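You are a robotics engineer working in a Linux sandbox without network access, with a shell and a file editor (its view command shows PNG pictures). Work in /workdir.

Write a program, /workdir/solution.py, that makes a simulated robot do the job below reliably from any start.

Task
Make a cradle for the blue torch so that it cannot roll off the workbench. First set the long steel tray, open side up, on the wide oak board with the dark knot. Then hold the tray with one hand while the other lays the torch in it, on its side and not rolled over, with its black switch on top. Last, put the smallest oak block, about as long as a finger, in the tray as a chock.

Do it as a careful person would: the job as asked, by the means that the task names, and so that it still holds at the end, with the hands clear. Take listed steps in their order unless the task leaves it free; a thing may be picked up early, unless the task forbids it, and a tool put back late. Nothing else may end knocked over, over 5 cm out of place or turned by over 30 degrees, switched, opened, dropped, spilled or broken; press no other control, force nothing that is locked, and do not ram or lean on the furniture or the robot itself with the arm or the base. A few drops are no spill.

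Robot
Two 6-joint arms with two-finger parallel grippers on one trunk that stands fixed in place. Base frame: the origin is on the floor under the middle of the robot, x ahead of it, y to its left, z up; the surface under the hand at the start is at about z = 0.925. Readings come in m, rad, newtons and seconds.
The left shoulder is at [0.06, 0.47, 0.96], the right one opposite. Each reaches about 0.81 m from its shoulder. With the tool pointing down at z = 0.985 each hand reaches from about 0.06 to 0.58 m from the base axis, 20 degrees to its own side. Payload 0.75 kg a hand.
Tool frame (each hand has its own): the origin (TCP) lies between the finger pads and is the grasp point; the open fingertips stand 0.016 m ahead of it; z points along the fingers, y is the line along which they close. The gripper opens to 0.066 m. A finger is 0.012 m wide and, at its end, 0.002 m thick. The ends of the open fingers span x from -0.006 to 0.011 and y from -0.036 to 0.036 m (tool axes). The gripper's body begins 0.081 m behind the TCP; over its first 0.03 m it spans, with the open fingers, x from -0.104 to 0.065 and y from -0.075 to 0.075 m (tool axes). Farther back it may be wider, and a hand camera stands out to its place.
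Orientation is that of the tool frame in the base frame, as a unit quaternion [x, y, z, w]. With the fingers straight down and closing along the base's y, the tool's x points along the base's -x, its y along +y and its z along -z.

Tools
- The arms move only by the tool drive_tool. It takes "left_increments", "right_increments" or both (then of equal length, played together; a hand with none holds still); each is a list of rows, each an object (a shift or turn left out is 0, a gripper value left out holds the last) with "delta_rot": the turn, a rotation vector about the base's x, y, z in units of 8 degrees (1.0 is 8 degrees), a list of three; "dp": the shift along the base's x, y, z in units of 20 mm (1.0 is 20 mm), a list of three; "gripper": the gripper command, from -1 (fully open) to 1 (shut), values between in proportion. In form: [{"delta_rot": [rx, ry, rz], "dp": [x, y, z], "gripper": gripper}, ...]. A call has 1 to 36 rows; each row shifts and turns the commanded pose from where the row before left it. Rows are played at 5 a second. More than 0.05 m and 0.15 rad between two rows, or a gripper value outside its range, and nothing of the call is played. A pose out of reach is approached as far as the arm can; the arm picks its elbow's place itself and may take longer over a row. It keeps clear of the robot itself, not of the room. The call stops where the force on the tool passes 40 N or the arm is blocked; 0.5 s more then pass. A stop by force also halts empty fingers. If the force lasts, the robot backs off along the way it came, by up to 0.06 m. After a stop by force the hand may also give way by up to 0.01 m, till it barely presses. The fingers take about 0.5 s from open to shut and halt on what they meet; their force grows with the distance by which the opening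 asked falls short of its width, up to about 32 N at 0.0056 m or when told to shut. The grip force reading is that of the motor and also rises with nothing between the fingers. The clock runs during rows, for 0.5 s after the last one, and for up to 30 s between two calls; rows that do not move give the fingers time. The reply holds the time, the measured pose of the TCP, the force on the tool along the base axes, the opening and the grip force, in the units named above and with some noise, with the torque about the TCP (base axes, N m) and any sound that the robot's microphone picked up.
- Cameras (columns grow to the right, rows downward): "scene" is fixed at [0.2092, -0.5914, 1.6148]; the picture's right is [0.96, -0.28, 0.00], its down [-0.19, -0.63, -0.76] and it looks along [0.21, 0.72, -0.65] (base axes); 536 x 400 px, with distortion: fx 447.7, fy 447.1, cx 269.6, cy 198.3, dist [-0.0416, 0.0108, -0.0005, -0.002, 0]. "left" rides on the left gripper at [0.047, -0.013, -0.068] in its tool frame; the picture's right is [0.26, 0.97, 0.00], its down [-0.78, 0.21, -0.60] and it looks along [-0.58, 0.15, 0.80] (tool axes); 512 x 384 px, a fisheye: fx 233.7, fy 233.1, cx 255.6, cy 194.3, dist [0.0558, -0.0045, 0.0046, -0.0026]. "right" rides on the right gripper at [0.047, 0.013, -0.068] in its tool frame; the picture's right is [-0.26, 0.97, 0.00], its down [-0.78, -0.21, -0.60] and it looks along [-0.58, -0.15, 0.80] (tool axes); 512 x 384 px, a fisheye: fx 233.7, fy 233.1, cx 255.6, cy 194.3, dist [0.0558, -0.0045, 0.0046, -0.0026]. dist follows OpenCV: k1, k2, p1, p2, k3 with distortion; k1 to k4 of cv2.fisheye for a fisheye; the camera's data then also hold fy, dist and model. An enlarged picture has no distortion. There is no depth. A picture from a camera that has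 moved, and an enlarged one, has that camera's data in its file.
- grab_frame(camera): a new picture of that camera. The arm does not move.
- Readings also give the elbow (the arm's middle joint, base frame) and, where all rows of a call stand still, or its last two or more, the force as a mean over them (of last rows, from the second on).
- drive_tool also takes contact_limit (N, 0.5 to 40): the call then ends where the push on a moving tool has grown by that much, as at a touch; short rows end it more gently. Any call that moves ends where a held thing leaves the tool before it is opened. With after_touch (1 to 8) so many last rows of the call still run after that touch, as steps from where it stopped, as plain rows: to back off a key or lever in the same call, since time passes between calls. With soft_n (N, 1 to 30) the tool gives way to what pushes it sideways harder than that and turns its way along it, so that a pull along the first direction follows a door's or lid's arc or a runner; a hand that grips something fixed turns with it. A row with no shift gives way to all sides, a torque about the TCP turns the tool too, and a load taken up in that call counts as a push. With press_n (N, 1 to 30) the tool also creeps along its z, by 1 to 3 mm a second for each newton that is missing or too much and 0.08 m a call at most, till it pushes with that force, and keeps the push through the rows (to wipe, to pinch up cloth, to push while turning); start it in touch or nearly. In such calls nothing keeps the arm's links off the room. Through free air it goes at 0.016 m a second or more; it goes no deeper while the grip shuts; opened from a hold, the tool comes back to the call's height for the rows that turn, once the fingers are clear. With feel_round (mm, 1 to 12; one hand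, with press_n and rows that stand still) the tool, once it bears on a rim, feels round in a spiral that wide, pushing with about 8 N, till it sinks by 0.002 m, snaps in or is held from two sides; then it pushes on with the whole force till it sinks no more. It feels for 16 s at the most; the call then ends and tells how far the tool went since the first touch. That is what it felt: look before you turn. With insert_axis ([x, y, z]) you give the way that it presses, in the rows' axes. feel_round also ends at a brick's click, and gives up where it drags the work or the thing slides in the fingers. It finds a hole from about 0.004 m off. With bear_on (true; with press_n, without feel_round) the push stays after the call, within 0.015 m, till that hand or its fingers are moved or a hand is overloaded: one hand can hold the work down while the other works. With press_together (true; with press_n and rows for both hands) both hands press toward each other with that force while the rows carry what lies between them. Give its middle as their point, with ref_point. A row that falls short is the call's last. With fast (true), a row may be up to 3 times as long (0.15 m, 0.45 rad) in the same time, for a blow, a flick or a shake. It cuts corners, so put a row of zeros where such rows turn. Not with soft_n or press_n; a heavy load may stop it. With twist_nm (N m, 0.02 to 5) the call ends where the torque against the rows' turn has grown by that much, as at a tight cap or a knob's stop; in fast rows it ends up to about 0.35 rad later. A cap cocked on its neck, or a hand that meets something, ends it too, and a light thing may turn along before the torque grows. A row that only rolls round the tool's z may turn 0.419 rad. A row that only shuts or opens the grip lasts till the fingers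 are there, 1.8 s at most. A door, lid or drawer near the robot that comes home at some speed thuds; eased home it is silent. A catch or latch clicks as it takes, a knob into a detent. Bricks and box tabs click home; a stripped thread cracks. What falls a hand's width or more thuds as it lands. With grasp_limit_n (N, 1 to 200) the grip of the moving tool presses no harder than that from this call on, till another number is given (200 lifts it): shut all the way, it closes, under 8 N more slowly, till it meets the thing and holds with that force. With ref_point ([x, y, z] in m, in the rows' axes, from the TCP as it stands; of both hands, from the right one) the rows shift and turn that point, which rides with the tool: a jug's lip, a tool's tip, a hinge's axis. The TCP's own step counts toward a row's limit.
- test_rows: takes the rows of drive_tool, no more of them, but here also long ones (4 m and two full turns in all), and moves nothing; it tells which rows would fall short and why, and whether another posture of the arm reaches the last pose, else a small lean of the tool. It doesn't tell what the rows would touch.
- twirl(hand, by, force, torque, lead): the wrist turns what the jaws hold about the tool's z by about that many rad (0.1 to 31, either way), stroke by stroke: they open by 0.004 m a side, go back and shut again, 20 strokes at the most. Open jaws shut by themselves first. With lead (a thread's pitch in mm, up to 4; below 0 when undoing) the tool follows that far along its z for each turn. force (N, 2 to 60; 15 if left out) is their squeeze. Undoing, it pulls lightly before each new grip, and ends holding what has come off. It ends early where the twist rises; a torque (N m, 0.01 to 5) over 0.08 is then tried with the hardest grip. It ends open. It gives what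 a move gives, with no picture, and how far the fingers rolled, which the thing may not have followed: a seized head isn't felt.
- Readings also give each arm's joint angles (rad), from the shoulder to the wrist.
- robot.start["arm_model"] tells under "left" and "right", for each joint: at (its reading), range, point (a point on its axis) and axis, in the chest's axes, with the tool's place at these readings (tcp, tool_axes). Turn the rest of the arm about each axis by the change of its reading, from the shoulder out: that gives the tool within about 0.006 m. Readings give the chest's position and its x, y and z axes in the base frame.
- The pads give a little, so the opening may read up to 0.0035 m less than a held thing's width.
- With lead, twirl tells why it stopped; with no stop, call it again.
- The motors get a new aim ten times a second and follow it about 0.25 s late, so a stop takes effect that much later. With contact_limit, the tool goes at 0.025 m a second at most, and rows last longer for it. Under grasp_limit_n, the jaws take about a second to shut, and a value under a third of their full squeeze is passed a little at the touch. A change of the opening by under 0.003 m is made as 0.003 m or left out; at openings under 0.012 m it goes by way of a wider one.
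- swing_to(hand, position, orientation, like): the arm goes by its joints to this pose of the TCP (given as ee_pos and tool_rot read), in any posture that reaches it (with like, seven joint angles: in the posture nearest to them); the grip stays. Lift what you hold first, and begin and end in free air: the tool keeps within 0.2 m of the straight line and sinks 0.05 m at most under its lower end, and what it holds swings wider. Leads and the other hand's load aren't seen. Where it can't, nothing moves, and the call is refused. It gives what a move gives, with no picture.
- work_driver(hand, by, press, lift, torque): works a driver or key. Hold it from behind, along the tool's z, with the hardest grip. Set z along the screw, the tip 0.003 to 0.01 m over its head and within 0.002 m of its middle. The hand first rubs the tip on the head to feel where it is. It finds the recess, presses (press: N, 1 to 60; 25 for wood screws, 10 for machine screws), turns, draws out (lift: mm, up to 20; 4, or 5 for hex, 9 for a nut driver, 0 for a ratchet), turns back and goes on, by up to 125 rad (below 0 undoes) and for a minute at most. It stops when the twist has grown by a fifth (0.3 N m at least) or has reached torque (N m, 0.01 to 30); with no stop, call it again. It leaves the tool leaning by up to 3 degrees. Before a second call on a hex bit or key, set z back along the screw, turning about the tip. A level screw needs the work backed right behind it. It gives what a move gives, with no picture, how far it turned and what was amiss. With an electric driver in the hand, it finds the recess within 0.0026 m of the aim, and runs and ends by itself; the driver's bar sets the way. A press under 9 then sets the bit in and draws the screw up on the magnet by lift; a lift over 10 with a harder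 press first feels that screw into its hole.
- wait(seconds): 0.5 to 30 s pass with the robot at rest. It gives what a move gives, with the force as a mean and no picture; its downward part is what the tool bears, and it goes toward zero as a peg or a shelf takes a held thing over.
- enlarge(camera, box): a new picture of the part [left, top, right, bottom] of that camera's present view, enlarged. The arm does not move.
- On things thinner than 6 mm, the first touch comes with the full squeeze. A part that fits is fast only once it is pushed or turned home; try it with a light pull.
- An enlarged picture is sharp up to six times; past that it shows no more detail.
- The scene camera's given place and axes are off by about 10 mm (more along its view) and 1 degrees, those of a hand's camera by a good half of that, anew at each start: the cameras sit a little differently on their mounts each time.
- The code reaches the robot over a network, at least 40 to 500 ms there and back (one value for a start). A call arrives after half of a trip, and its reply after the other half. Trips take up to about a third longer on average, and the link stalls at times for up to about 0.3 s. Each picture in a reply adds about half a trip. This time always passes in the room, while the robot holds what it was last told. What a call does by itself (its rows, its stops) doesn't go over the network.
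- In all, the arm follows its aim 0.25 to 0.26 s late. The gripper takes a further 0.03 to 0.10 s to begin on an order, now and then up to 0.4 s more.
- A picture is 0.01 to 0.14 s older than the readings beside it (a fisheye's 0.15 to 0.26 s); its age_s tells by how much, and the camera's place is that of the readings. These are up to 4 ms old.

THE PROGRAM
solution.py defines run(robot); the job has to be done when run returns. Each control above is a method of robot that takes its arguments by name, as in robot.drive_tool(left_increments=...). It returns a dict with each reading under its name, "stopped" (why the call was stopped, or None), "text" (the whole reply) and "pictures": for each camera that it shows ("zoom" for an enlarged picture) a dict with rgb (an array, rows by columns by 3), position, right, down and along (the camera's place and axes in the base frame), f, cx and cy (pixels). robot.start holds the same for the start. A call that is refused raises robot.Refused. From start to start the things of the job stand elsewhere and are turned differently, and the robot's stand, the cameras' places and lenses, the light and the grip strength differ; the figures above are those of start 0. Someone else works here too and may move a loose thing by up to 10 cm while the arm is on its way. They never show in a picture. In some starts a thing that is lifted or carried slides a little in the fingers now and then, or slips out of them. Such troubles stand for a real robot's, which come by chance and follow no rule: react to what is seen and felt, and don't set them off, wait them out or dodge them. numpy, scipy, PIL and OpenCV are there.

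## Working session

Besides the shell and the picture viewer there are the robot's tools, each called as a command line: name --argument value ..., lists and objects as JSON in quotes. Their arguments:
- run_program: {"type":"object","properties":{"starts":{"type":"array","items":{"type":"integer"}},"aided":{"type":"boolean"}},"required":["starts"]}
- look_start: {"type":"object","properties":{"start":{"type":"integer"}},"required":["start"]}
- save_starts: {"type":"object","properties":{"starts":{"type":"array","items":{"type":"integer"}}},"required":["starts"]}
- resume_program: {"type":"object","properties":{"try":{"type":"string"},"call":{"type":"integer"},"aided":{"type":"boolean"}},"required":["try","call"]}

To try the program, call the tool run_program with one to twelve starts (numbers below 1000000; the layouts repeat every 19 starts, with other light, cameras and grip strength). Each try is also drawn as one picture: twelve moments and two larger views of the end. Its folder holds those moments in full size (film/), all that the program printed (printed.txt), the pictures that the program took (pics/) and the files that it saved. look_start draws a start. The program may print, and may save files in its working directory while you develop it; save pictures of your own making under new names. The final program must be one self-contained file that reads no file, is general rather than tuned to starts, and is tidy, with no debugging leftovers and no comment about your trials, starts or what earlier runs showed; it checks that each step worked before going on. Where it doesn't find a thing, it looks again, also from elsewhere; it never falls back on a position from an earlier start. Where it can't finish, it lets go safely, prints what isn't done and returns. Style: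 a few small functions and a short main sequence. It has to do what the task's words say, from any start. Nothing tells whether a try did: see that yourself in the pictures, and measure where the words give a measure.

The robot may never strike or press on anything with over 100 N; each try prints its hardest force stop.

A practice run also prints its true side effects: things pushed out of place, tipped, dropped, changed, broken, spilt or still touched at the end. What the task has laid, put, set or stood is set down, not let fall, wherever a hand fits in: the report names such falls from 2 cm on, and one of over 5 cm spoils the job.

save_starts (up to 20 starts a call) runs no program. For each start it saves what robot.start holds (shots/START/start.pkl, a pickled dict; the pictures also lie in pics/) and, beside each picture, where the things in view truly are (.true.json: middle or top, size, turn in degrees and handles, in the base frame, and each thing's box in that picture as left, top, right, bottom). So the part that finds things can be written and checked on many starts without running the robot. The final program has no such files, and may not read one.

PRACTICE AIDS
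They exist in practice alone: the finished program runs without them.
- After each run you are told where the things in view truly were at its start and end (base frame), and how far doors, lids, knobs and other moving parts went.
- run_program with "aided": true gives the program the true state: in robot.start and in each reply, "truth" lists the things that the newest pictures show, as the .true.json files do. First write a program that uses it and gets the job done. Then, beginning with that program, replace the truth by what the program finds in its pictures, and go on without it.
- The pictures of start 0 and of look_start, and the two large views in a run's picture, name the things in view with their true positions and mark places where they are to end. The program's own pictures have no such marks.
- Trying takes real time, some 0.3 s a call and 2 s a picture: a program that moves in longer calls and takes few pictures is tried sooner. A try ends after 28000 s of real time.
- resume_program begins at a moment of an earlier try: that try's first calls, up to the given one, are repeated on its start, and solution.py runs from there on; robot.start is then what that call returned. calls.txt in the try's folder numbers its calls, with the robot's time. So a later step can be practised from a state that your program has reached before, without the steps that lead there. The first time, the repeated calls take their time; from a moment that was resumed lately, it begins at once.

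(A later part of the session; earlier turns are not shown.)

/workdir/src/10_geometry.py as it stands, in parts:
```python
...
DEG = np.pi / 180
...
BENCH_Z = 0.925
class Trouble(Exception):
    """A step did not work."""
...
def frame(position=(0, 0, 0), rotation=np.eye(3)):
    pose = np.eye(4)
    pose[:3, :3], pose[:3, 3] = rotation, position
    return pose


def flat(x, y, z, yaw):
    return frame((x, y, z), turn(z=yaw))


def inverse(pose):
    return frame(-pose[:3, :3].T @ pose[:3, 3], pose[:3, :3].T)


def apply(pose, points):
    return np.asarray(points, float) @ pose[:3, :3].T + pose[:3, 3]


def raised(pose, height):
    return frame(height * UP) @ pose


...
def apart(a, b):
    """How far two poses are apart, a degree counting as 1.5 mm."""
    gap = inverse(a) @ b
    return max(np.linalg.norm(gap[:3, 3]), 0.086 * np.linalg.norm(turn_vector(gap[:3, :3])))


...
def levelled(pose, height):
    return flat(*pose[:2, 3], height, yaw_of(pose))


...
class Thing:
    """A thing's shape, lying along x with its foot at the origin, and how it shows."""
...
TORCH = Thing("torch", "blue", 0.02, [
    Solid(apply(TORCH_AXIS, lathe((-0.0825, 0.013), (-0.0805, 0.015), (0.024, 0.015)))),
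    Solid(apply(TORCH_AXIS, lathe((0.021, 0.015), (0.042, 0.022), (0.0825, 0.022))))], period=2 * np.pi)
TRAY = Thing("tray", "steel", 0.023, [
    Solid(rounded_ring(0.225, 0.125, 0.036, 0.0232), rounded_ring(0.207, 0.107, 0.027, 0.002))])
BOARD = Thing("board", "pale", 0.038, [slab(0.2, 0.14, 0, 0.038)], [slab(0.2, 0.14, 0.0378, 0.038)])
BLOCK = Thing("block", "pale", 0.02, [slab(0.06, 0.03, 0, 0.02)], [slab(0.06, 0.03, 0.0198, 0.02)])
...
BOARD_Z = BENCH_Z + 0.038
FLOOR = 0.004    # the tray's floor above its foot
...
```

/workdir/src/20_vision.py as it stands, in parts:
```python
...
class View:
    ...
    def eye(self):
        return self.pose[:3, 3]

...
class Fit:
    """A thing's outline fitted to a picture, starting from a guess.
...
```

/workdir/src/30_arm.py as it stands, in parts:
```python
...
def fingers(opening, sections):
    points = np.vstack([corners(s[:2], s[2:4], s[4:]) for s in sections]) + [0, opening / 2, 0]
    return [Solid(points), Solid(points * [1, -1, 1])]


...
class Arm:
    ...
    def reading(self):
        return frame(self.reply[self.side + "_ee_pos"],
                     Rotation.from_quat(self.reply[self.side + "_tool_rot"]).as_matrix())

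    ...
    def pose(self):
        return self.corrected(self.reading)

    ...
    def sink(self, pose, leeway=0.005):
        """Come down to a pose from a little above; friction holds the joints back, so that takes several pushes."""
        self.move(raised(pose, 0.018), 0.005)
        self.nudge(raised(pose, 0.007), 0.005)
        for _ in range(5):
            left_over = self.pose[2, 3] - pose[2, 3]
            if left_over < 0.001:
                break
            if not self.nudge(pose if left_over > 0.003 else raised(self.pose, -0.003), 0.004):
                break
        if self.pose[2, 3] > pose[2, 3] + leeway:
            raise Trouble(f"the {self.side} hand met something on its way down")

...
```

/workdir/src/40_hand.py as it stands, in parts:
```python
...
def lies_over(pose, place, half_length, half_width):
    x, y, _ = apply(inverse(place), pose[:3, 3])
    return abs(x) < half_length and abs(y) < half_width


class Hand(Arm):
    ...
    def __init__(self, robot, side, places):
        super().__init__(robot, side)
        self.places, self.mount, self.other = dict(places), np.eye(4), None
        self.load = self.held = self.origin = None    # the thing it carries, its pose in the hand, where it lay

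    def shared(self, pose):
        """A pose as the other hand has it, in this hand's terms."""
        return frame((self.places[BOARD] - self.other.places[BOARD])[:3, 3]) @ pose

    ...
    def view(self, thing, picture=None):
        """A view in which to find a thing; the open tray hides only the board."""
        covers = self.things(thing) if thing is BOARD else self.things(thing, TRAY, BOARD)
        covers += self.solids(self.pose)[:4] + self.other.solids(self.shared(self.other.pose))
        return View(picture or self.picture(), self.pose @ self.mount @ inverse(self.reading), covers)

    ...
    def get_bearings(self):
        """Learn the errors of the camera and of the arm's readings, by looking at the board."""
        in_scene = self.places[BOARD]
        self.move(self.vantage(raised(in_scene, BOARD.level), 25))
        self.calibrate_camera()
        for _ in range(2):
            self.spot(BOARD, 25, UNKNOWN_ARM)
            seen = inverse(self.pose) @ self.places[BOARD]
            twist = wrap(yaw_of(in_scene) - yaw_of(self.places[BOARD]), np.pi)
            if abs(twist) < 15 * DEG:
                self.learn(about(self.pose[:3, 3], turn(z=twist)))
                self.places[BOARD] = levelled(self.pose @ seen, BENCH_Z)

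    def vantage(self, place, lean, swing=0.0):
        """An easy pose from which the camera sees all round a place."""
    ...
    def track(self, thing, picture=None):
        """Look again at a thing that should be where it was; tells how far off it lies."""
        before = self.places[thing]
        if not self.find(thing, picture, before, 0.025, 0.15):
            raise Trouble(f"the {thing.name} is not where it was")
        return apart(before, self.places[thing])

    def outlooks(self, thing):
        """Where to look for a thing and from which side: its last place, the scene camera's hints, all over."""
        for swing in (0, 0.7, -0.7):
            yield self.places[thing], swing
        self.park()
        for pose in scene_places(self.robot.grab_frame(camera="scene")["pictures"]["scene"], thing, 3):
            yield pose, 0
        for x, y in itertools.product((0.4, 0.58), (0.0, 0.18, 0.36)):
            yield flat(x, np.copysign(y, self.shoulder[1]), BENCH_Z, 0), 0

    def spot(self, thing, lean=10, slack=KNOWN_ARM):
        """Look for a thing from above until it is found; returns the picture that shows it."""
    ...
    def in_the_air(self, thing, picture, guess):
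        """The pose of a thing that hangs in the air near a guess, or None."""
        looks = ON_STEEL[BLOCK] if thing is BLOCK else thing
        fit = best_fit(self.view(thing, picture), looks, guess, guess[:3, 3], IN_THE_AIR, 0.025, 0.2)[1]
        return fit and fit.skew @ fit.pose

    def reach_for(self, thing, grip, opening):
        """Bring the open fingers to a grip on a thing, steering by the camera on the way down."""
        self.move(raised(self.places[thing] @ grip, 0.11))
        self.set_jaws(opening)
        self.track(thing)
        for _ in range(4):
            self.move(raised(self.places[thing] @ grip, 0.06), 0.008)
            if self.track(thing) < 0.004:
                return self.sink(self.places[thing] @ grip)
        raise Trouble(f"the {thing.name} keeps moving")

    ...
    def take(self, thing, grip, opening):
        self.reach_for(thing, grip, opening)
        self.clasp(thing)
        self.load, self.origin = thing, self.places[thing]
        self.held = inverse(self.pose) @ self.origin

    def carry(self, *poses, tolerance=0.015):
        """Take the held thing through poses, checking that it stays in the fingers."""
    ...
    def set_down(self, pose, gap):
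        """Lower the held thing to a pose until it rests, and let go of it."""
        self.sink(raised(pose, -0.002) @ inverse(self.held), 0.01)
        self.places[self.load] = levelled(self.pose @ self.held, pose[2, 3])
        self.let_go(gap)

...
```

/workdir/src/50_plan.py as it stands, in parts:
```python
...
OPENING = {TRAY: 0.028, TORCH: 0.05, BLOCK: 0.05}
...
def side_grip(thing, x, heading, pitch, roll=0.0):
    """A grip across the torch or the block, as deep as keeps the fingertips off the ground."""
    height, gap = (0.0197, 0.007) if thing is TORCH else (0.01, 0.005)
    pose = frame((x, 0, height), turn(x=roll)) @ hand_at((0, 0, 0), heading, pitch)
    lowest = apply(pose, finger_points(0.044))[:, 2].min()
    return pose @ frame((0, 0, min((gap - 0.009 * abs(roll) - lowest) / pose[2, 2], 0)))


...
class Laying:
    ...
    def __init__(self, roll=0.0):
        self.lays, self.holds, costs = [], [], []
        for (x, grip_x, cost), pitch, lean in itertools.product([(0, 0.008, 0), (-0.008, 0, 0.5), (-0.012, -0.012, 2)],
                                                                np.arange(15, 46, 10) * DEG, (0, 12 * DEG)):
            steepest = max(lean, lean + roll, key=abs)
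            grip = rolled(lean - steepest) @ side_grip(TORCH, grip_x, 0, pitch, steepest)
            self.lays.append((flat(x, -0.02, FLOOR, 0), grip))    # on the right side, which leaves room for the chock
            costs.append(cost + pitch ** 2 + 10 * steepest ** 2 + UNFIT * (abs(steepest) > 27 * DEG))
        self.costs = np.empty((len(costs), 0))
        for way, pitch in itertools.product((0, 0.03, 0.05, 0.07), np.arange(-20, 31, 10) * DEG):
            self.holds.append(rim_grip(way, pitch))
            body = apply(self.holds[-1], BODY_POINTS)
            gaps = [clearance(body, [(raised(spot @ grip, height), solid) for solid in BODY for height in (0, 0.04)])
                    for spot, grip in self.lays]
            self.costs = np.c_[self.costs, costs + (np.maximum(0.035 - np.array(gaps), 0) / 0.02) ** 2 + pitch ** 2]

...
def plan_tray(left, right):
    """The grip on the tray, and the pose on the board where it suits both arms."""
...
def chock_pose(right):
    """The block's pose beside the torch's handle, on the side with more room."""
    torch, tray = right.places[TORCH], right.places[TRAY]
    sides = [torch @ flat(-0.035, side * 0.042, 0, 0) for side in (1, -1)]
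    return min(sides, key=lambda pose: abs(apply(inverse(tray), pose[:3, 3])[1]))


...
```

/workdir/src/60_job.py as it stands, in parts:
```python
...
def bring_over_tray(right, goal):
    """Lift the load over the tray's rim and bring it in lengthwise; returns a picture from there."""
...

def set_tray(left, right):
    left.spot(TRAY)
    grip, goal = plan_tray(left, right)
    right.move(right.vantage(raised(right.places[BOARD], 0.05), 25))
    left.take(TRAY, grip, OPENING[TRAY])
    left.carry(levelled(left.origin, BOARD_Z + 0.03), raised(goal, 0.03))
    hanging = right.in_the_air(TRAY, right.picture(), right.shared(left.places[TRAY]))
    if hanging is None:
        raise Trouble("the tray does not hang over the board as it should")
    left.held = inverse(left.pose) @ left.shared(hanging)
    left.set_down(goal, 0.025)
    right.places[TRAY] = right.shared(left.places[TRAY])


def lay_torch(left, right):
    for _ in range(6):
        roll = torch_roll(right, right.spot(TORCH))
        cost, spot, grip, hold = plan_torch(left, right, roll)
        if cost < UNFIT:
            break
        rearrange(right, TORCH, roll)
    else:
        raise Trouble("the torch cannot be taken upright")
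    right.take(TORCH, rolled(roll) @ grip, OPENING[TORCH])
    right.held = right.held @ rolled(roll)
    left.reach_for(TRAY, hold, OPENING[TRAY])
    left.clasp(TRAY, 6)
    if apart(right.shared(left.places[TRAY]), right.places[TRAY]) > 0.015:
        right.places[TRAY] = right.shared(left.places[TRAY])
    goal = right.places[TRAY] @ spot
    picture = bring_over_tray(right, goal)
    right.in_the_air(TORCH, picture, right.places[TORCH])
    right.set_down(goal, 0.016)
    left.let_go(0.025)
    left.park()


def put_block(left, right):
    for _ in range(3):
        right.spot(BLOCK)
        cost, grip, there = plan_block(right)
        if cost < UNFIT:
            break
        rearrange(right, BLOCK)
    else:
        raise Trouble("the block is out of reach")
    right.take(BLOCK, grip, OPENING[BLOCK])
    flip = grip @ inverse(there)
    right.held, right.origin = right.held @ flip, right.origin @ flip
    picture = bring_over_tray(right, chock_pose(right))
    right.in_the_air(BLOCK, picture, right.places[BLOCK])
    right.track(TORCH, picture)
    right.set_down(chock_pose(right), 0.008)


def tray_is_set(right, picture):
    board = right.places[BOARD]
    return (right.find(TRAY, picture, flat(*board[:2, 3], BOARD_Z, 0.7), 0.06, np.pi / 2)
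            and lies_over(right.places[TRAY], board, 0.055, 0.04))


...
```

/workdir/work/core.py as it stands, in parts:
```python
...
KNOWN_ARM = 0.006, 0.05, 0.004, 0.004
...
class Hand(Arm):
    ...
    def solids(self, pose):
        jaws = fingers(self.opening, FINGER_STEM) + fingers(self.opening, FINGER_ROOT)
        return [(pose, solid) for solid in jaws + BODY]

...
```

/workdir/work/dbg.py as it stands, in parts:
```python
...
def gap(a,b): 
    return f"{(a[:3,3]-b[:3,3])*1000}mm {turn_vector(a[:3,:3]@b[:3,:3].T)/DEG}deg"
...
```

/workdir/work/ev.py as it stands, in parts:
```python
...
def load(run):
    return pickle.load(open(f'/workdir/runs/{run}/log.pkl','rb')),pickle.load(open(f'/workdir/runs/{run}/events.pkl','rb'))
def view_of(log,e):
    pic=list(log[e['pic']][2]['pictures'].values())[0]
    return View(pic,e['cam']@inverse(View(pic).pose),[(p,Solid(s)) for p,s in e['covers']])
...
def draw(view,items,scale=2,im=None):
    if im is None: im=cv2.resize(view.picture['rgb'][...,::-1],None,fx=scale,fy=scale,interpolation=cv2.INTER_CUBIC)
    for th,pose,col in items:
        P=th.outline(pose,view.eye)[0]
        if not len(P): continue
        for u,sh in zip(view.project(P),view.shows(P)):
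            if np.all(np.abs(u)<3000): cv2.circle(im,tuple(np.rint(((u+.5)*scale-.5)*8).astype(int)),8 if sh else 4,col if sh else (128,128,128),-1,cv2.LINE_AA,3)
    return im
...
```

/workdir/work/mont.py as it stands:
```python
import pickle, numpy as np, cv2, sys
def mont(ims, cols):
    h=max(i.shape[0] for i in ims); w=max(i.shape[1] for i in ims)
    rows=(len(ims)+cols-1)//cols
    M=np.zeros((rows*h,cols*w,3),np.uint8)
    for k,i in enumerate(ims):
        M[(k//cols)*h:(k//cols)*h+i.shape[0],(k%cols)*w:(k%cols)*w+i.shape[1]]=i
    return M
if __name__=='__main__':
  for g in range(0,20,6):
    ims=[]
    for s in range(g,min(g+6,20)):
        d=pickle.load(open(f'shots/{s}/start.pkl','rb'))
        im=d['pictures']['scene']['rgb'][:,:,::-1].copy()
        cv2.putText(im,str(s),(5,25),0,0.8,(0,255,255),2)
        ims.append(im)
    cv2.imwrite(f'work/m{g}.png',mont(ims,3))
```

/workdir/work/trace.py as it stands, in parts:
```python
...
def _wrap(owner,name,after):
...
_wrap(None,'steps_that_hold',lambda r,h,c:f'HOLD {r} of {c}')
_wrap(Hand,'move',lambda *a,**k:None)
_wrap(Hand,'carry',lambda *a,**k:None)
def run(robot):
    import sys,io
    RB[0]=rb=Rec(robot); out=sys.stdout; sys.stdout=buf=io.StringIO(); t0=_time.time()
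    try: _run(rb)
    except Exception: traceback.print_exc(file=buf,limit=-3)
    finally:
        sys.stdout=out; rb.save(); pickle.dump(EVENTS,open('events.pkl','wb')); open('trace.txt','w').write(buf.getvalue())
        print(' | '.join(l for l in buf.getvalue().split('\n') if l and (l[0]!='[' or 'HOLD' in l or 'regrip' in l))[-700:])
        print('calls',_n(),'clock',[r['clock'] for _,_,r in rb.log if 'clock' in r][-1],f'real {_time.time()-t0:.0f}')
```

```bash
cd /workdir/work && cat > b4.py <<'E'
from ev import *
ims=[]
for run in ('014_start9','014_start0','014_start18','014_start12','013_start16'):
    log,E=load(run)
    b=[e for e in E if e['thing']=='board' and e['fit'] is not None][-1]['fit']
    e=[e for e in E if e['thing']=='tray' and e['slack'][3]==.1][0]
    e2=[x for x in E if x['thing']=='tray' and x['n']>e['n'] and x['fit'] is not None][0]
    for x in (e,e2):
        v=view_of(log,x); v.covers+=[(x['fit'],TRAY.solids[0])]
        for th in (BOARD,Thing('board','pale',.038,BOARD.faces)):
          g=levelled(b,BENCH_Z)
          f=Fit(v,th,g,x['pivot'],KNOWN_ARM); print(run,x['n'],f'm{f.matched:.2f} s{f.support:.2f} st{f.strain:.1f}',gap(f.skew@f.pose,g),end=' | ')
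        print()
        if len(ims)<6: ims.append(draw(v,[(BOARD,f.skew@f.pose,(0,255,0))],1))
    es=[x for x in E if x['thing']=='block' and x['slack'][3]==.1]
    if es:
        x=es[-1]; v=view_of(log,x); tray=[y for y in E if y['thing']=='tray' and y['n']<x['n'] and y['fit'] is not None][-1]['fit']
        v.covers+=[(x['guess'],BLOCK.solids[0])]
        f=Fit(v,TRAY,tray,x['pivot'],KNOWN_ARM); print('   hover tray',f'm{f.matched:.2f} s{f.support:.2f} st{f.strain:.1f}',(inverse(tray)@f.skew@f.pose)[:3,3]*1000)
        last=draw(v,[(TRAY,f.skew@f.pose,(0,255,0))],1)
        if run[-1] in '908': ims.append(last)
cv2.imwrite('s.png',mont(ims,3))
E
python3 b4.py
```

```text
014_start9 25 m0.47 s0.91 st0.3 [ 0.5 -0.4  0.5]mm [ 0.  -0.1 -0.1]deg | 014_start9 25 m0.40 s0.77 st0.2 [ 1.1 -7.6  0.8]mm [-0.  -0.   0.2]deg | 
014_start9 31 m0.43 s0.93 st0.2 [ 0.6 -0.4  0.3]mm [-0.  -0.  -0.1]deg | 014_start9 31 m0.31 s0.72 st0.3 [-0.1 -1.8  1.3]mm [ 0.   0.  -0.2]deg | 
   hover tray m0.29 s0.77 st0.7 [-0.  -2.5  2.7]
014_start0 30 m0.43 s0.86 st0.1 [ 0.3 -1.3  0. ]mm [ 0.  -0.   0.1]deg | 014_start0 30 m0.40 s0.76 st0.9 [ -4.5 -12.5   3.6]mm [-0.  -0.   0.1]deg | 
014_start0 42 m0.44 s0.94 st0.1 [ 0.4 -1.2 -0. ]mm [-0. -0.  0.]deg | 014_start0 42 m0.36 s0.81 st0.1 [-0.3 -2.   0.6]mm [-0.   0.   0.2]deg | 
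   hover tray m0.23 s0.97 st0.7 [-2.4 -1.7  2.5]
014_start18 25 m0.55 s0.89 st0.5 [-0.2  1.   1.2]mm [-0.  -0.1  0.2]deg | 014_start18 25 m0.49 s0.86 st0.5 [-1.1 -0.6  1.9]mm [0.  0.  0.3]deg | 
014_start18 32 m0.47 s0.96 st0.4 [-0.8  0.5  1. ]mm [-0.  -0.1  0.1]deg | 014_start18 32 m0.41 s0.92 st0.4 [-1.5 -0.4  1.5]mm [-0.  -0.   0.1]deg | 
   hover tray m0.28 s0.94 st1.0 [-3.  -3.   3.7]
014_start12 30 m0.46 s0.95 st0.2 [-1.7 -0.3 -0.7]mm [ 0.  -0.  -0.2]deg | 014_start12 30 m0.47 s1.00 st0.1 [-1.9 -0.5 -0.4]mm [-0.   0.  -0.3]deg | 
014_start12 42 m0.44 s0.95 st0.2 [-1.6 -0.4 -0.9]mm [ 0.  -0.  -0.2]deg | 014_start12 42 m0.46 s1.00 st0.2 [-1.7 -0.6 -0.6]mm [-0.   0.  -0.3]deg | 
   hover tray m0.25 s0.91 st0.1 [ 0.7 -1.   0.2]
013_start16 25 m0.50 s0.89 st0.2 [0.  0.2 0.2]mm [ 0. -0. -0.]deg | 013_start16 25 m0.41 s0.76 st0.1 [ 0.6 -4.6  0.2]mm [ 0.  -0.   0.5]deg | 
013_start16 35 m0.48 s0.91 st0.2 [0.1 0.4 0.5]mm [ 0. -0. -0.]deg | 013_start16 35 m0.38 s0.83 st0.2 [-0.4 -0.1  0.9]mm [-0. -0. -0.]deg | 
```

View /workdir/work/s.png

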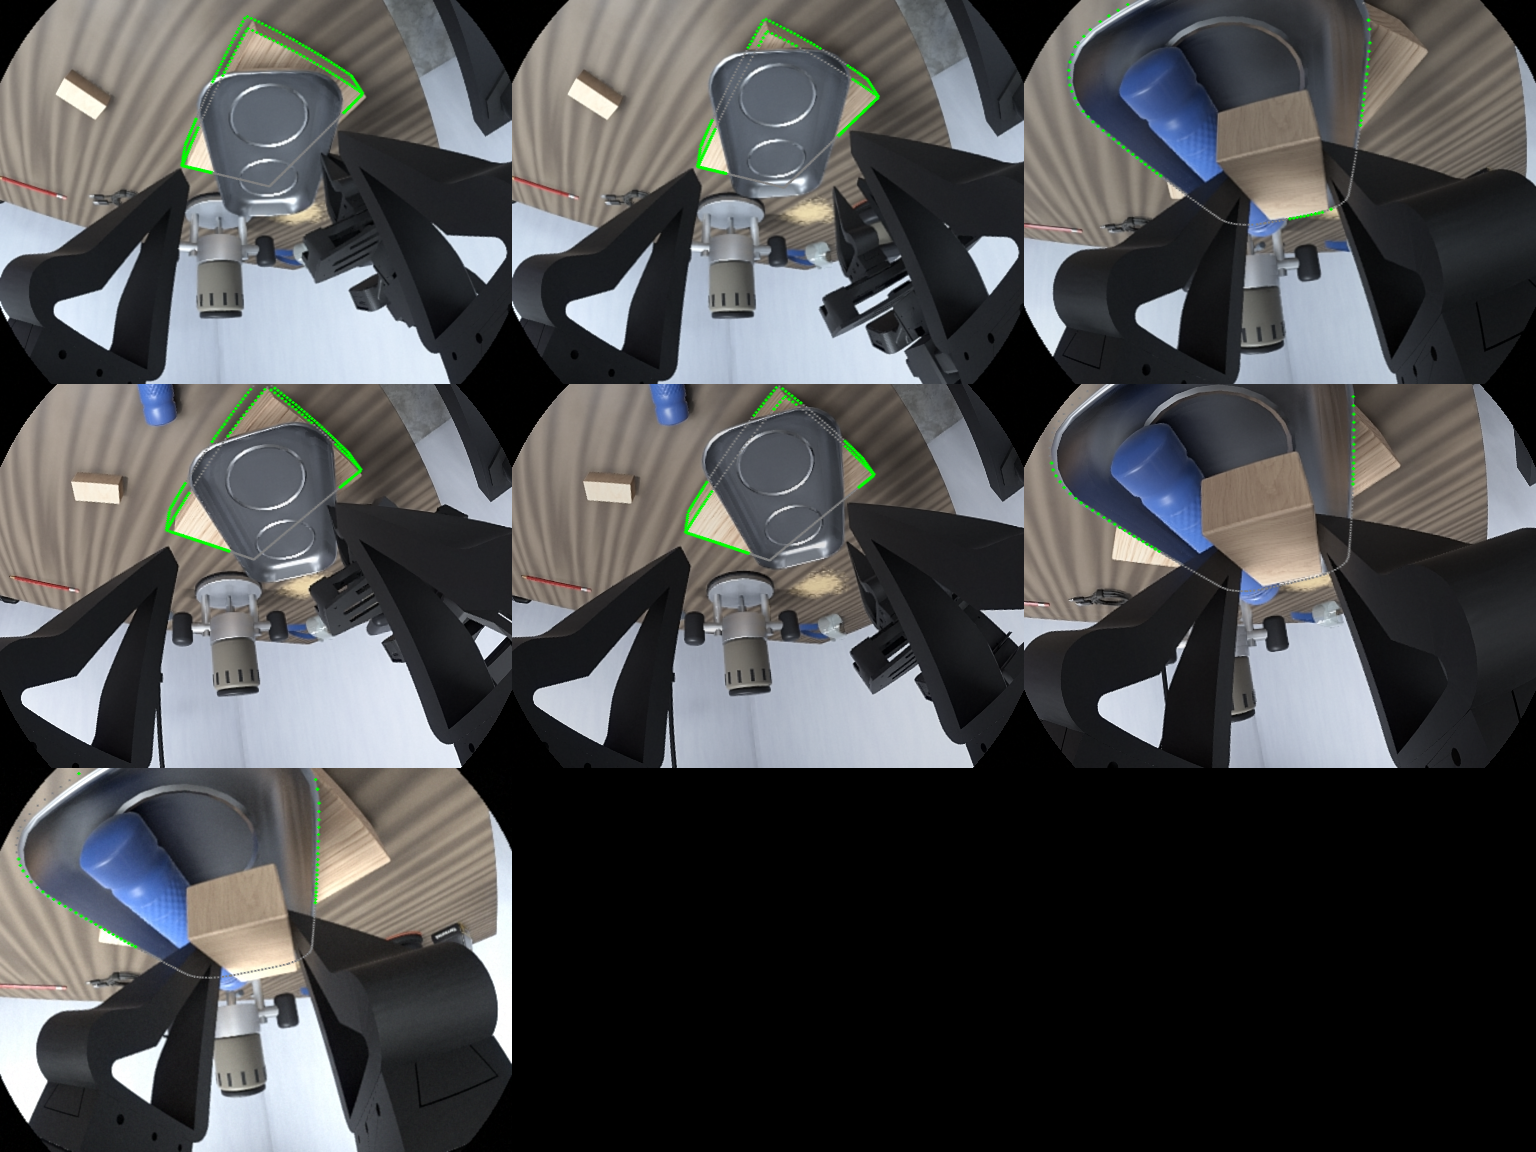

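```bash
cd /workdir && python3 - <<'E'
p='/workdir/src/30_arm.py'; s=open(p).read()
s=s.replace('''            left_over = self.pose[2, 3] - pose[2, 3]
            if left_over < 0.001:
                break
''','''            left_over, push = self.pose[2, 3] - pose[2, 3], self.reading[2, 3] - self.aim[2, 3]
            if left_over < 0.001 or push > 0.015:
                break
''')
open(p,'w').write(s)

p='/workdir/src/40_hand.py'; s=open(p).read()
s=s.replace('''        self.places, self.mount, self.other = dict(places), np.eye(4), None
''','''        self.places, self.mount, self.other = dict(places), np.eye(4), None
        self.landmark = places[BOARD]                 # the board as first seen, to compare notes with the other hand
''')
s=s.replace("frame((self.places[BOARD] - self.other.places[BOARD])[:3, 3]) @ pose","frame((self.landmark - self.other.landmark)[:3, 3]) @ pose")
s=s.replace('''                self.places[BOARD] = levelled(self.pose @ seen, BENCH_Z)
''','''                self.places[BOARD] = levelled(self.pose @ seen, BENCH_Z)
        self.landmark = self.places[BOARD]
''')
s=s.replace('''    def outlooks(self, thing):''','''    def still_sees(self, thing, picture):
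        """Whether a thing still lies where it did, though little of it may show."""
        fit = Fit(self.view(thing, picture), thing, self.places[thing], self.pose[:3, 3], KNOWN_ARM)
        return fit.support > 0.55 and apart(fit.pose, self.places[thing]) < 0.012

    def outlooks(self, thing):''')
s=s.replace('''    def reach_for(self''','''    def follow_load(self, picture):
        """Allow for a slide of the load in the fingers."""
        guess = self.pose @ self.held
        seen = self.in_the_air(self.load, picture, guess)
        if seen is not None and np.linalg.norm((seen - guess)[:3, 3]) > 0.005:
            self.held = inverse(self.pose) @ frame(seen[:3, 3], guess[:3, :3])

    def reach_for(self''')
open(p,'w').write(s)

p='/workdir/src/50_plan.py'; s=open(p).read()
s=s.replace("(0.0197, 0.007) if thing is TORCH else (0.01, 0.005)","(0.0197, 0.007) if thing is TORCH else (0.01, 0.007)")
s=s.replace("self.lays.append((flat(x, -0.02, FLOOR, 0), grip))    # on","self.lays.append((flat(x, -0.022, FLOOR, 3 * DEG), grip))    # on")
s=s.replace('''    sides = [torch @ flat(-0.035, side * 0.042, 0, 0) for side in (1, -1)]
    return min(sides, key=lambda pose: abs(apply(inverse(tray), pose[:3, 3])[1]))
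''','''    x, y, _ = apply(inverse(tray) @ torch, (-0.035, 0, 0))
    return tray @ flat(np.clip(x, -0.05, 0.05), np.clip(y - np.sign(y) * 0.048, -0.03, 0.03), FLOOR, 0)
''')
open(p,'w').write(s)

p='/workdir/src/60_job.py'; s=open(p).read()
a=s.index('def set_tray'); b=s.index('def lay_torch')
s=s[:a]+'''def set_tray(left, right):
    left.spot(TRAY)
    right.places[TRAY] = right.shared(left.places[TRAY])
    right.spot(BOARD, 25)
    left.places[BOARD] = left.shared(right.places[BOARD])
    grip, goal = plan_tray(left, right)
    left.take(TRAY, grip, OPENING[TRAY])
    left.carry(levelled(left.origin, BOARD_Z + 0.03), raised(goal, 0.03))
    picture = right.picture()
    hanging = right.in_the_air(TRAY, picture, right.shared(left.places[TRAY]))
    if hanging is None:
        raise Trouble("the tray does not hang as it should")
    right.places[TRAY], left.held = hanging, inverse(left.pose) @ left.shared(hanging)
    if not right.still_sees(BOARD, picture):
        raise Trouble("the board is not where it was")
    left.set_down(goal, 0.025)


'''+s[b:]
s=s.replace('''    picture = bring_over_tray(right, goal)
    right.in_the_air(TORCH, picture, right.places[TORCH])
    right.set_down(goal, 0.016)
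''','''    right.follow_load(bring_over_tray(right, goal))
    right.set_down(goal, 0.014)
''')
s=s.replace('''    right.in_the_air(BLOCK, picture, right.places[BLOCK])
    right.track(TORCH, picture)
''','''    right.follow_load(picture)
    if not right.still_sees(TRAY, picture):
        raise Trouble("the tray is not where it was")
''')
s=s.replace('''            and lies_over(right.places[TRAY], board, 0.055, 0.04))''','''            and lies_over(right.places[TRAY], board, 0.055, 0.04) and right.still_sees(BOARD, picture))''')
open(p,'w').write(s)
p='/workdir/work/trace.py'; s=open(p).read()
s=s.replace("_wrap(Hand,'move'","_wrap(Hand,'still_sees',lambda r,h,th,p:f'still {th.name} {r}')\n_wrap(Hand,'move'")
s=s.replace("l[0]!='[' or 'HOLD' in l or 'regrip' in l","l[0]!='[' or 'regrip' in l")
open(p,'w').write(s)
E
python3 work/build.py work/dbg.py work/trace.py
```

```text
(no output)
```

run_program --starts '[1,2,4,6,11,17]' --aided true

```text
start 1: the program ran to its end; ended at 252 s after 133 calls; force stops 0; side effects: none; picture: runs/015_start1/film.png
truly, at the start (base frame, m): magnetic parts tray middle [0.571, 0.298, 0.937], turned -90.0 degrees; thick oak sample middle [0.51, 0.068, 0.944], turned 94.0 degrees; torch middle [0.436, -0.185, 0.947], turned 120.0 degrees; magnet tray top [0.571, 0.298, 0.929], turned -90.0 degrees; oak scrap middle [0.606, -0.176, 0.935], turned 106.0 degrees; box of wood screws middle [0.515, 0.626, 0.951], turned -90.0 degrees; orbital sander middle [0.636, 0.541, 0.995], turned 50.0 degrees
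truly, at the end (base frame, m): magnetic parts tray middle [0.497, 0.066, 0.975], turned -49.0 degrees; thick oak sample middle [0.51, 0.068, 0.944], turned 94.0 degrees; torch middle [0.508, 0.047, 0.989], turned 44.0 degrees; magnet tray top [0.497, 0.066, 0.967], turned -49.0 degrees; oak scrap middle [0.447, 0.056, 0.977], turned -139.0 degrees; orbital sander middle [0.636, 0.541, 0.995], turned 50.0 degrees; box of wood screws middle [0.515, 0.626, 0.951], turned -90.0 degrees
[78] plan regrip x10 hd167 p32 r-10 -> x11 hd180 p32 r-10
calls 133 clock 251.6 real 277

start 2: the program ran to its end; ended at 227 s after 131 calls; force stops 0; side effects: none; picture: runs/015_start2/film.png
truly, at the start (base frame, m): magnetic parts tray middle [0.521, 0.148, 0.937], turned -90.0 degrees; thick oak sample middle [0.419, -0.037, 0.944], turned 3.0 degrees; torch middle [0.365, -0.317, 0.947], turned -20.0 degrees; magnet tray top [0.521, 0.148, 0.929], turned -90.0 degrees; oak scrap middle [0.584, -0.166, 0.935], turned -144.0 degrees; box of wood screws middle [0.465, 0.476, 0.951], turned -90.0 degrees; long oak offcut middle [0.593, 0.633, 0.944], turned -104.0 degrees; orbital sander middle [0.586, 0.391, 0.995], turned 50.0 degrees
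truly, at the end (base frame, m): magnetic parts tray middle [0.419, -0.025, 0.975], turned -39.0 degrees; thick oak sample middle [0.419, -0.037, 0.944], turned 3.0 degrees; torch middle [0.431, -0.038, 0.989], turned 52.0 degrees; magnet tray top [0.419, -0.025, 0.967], turned -39.0 degrees; oak scrap middle [0.369, -0.037, 0.977], turned -130.0 degrees; box of wood screws middle [0.465, 0.476, 0.951], turned -90.0 degrees; orbital sander middle [0.586, 0.391, 0.995], turned 50.0 degrees
Trying again: the block is not where it was.
calls 131 clock 226.8 real 251

start 4: the program ran to its end; ended at 195 s after 108 calls; force stops 0; side effects: none; picture: runs/015_start4/film.png
truly, at the start (base frame, m): magnetic parts tray middle [0.521, 0.248, 0.937], turned -90.0 degrees; thick oak sample middle [0.449, 0.06, 0.944], turned 82.0 degrees; torch middle [0.405, -0.176, 0.947], turned -104.0 degrees; magnet tray top [0.521, 0.248, 0.929], turned -90.0 degrees; oak scrap middle [0.65, -0.211, 0.935], turned -5.0 degrees; orbital sander middle [0.586, 0.491, 0.995], turned 50.0 degrees
truly, at the end (base frame, m): magnetic parts tray middle [0.452, 0.056, 0.975], turned -51.0 degrees; thick oak sample middle [0.449, 0.06, 0.944], turned 82.0 degrees; torch middle [0.464, 0.037, 0.989], turned 41.0 degrees; magnet tray top [0.452, 0.056, 0.967], turned -51.0 degrees; oak scrap middle [0.408, 0.05, 0.977], turned 39.0 degrees; orbital sander middle [0.586, 0.491, 0.995], turned 50.0 degrees; box of wood screws middle [0.465, 0.576, 0.951], turned -90.0 degrees

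calls 108 clock 195.2 real 202

start 6: the program ran to its end; ended at 337 s after 181 calls; force stops 0; side effects: none; picture: runs/015_start6/film.png
truly, at the start (base frame, m): magnetic parts tray middle [0.521, 0.248, 0.937], turned -90.0 degrees; thick oak sample middle [0.514, 0.068, 0.944], turned -178.0 degrees; torch middle [0.374, -0.066, 0.947], turned -73.0 degrees; magnet tray top [0.521, 0.248, 0.929], turned -90.0 degrees; oak scrap middle [0.636, -0.269, 0.935], turned -4.0 degrees; orbital sander middle [0.586, 0.491, 0.995], turned 50.0 degrees
truly, at the end (base frame, m): magnetic parts tray middle [0.513, 0.051, 0.975], turned -40.0 degrees; thick oak sample middle [0.514, 0.068, 0.944], turned -178.0 degrees; torch middle [0.522, 0.029, 0.989], turned 52.0 degrees; magnet tray top [0.513, 0.051, 0.967], turned -40.0 degrees; oak scrap middle [0.467, 0.033, 0.977], turned 50.0 degrees; orbital sander middle [0.586, 0.491, 0.995], turned 50.0 degrees
[42] plan regrip x8 hd180 p0 r2 -> x8 hd180 p0 r-2 | Trying again: the right hand met something on its way down. | [80] plan regrip x8 hd180 p0 r-16 -> x8 hd180 p0 r16
calls 181 clock 336.9 real 342

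start 11: the program ran to its end; ended at 257 s after 145 calls; force stops 0; side effects: none; picture: runs/015_start11/film.png
truly, at the start (base frame, m): magnetic parts tray middle [0.521, 0.148, 0.937], turned -90.0 degrees; thick oak sample middle [0.496, -0.039, 0.944], turned 114.0 degrees; torch middle [0.421, -0.333, 0.947], turned 16.0 degrees; magnet tray top [0.521, 0.148, 0.929], turned -90.0 degrees; oak scrap middle [0.684, -0.283, 0.935], turned 77.0 degrees; box of wood screws middle [0.465, 0.476, 0.951], turned -90.0 degrees; long oak offcut middle [0.593, 0.633, 0.944], turned -104.0 degrees; orbital sander middle [0.586, 0.391, 0.995], turned 50.0 degrees
truly, at the end (base frame, m): magnetic parts tray middle [0.478, -0.026, 0.975], turned -39.0 degrees; thick oak sample middle [0.496, -0.039, 0.944], turned 114.0 degrees; torch middle [0.498, -0.033, 0.989], turned 53.0 degrees; magnet tray top [0.478, -0.026, 0.967], turned -39.0 degrees; oak scrap middle [0.438, -0.036, 0.977], turned 52.0 degrees; box of wood screws middle [0.465, 0.476, 0.951], turned -90.0 degrees; orbital sander middle [0.586, 0.391, 0.995], turned 50.0 degrees
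[84] plan regrip x-16 hd-13 p47 r-10 -> x-17 hd-0 p47 r-10
calls 145 clock 257.2 real 257

start 17: the program ran to its end; ended at 375 s after 154 calls; force stops 0; side effects: none; picture: runs/015_start17/film.png
truly, at the start (base frame, m): magnetic parts tray middle [0.521, 0.298, 0.937], turned -90.0 degrees; thick oak sample middle [0.53, 0.096, 0.944], turned -90.0 degrees; torch middle [0.408, -0.088, 0.947], turned 141.0 degrees; magnet tray top [0.521, 0.298, 0.929], turned -90.0 degrees; oak scrap middle [0.571, -0.167, 0.935], turned -134.0 degrees; box of wood screws middle [0.465, 0.626, 0.951], turned -90.0 degrees; orbital sander middle [0.586, 0.541, 0.995], turned 50.0 degrees; long oak offcut middle [0.593, 0.783, 0.944], turned -104.0 degrees
truly, at the end (base frame, m): magnetic parts tray middle [0.509, 0.082, 0.975], turned -61.0 degrees; thick oak sample middle [0.53, 0.096, 0.944], turned -90.0 degrees; torch middle [0.509, 0.058, 0.989], turned 31.0 degrees; magnet tray top [0.509, 0.082, 0.967], turned -61.0 degrees; oak scrap middle [0.452, 0.084, 0.977], turned -150.0 degrees; orbital sander middle [0.586, 0.541, 0.995], turned 50.0 degrees; box of wood screws middle [0.465, 0.626, 0.951], turned -90.0 degrees
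   STOP 24 stopped in row 7 (left hand): the held thing left the tool; the commanded pose is now the measured one | Trying again: the tray slipped out of the fingers. |    STOP 47 stopped in row 7 (left hand): the held thing left the tool; the commanded pose is now the measured one | Trying again: the tray slipped out of the fingers.
calls 154 clock 374.9 real 365
```

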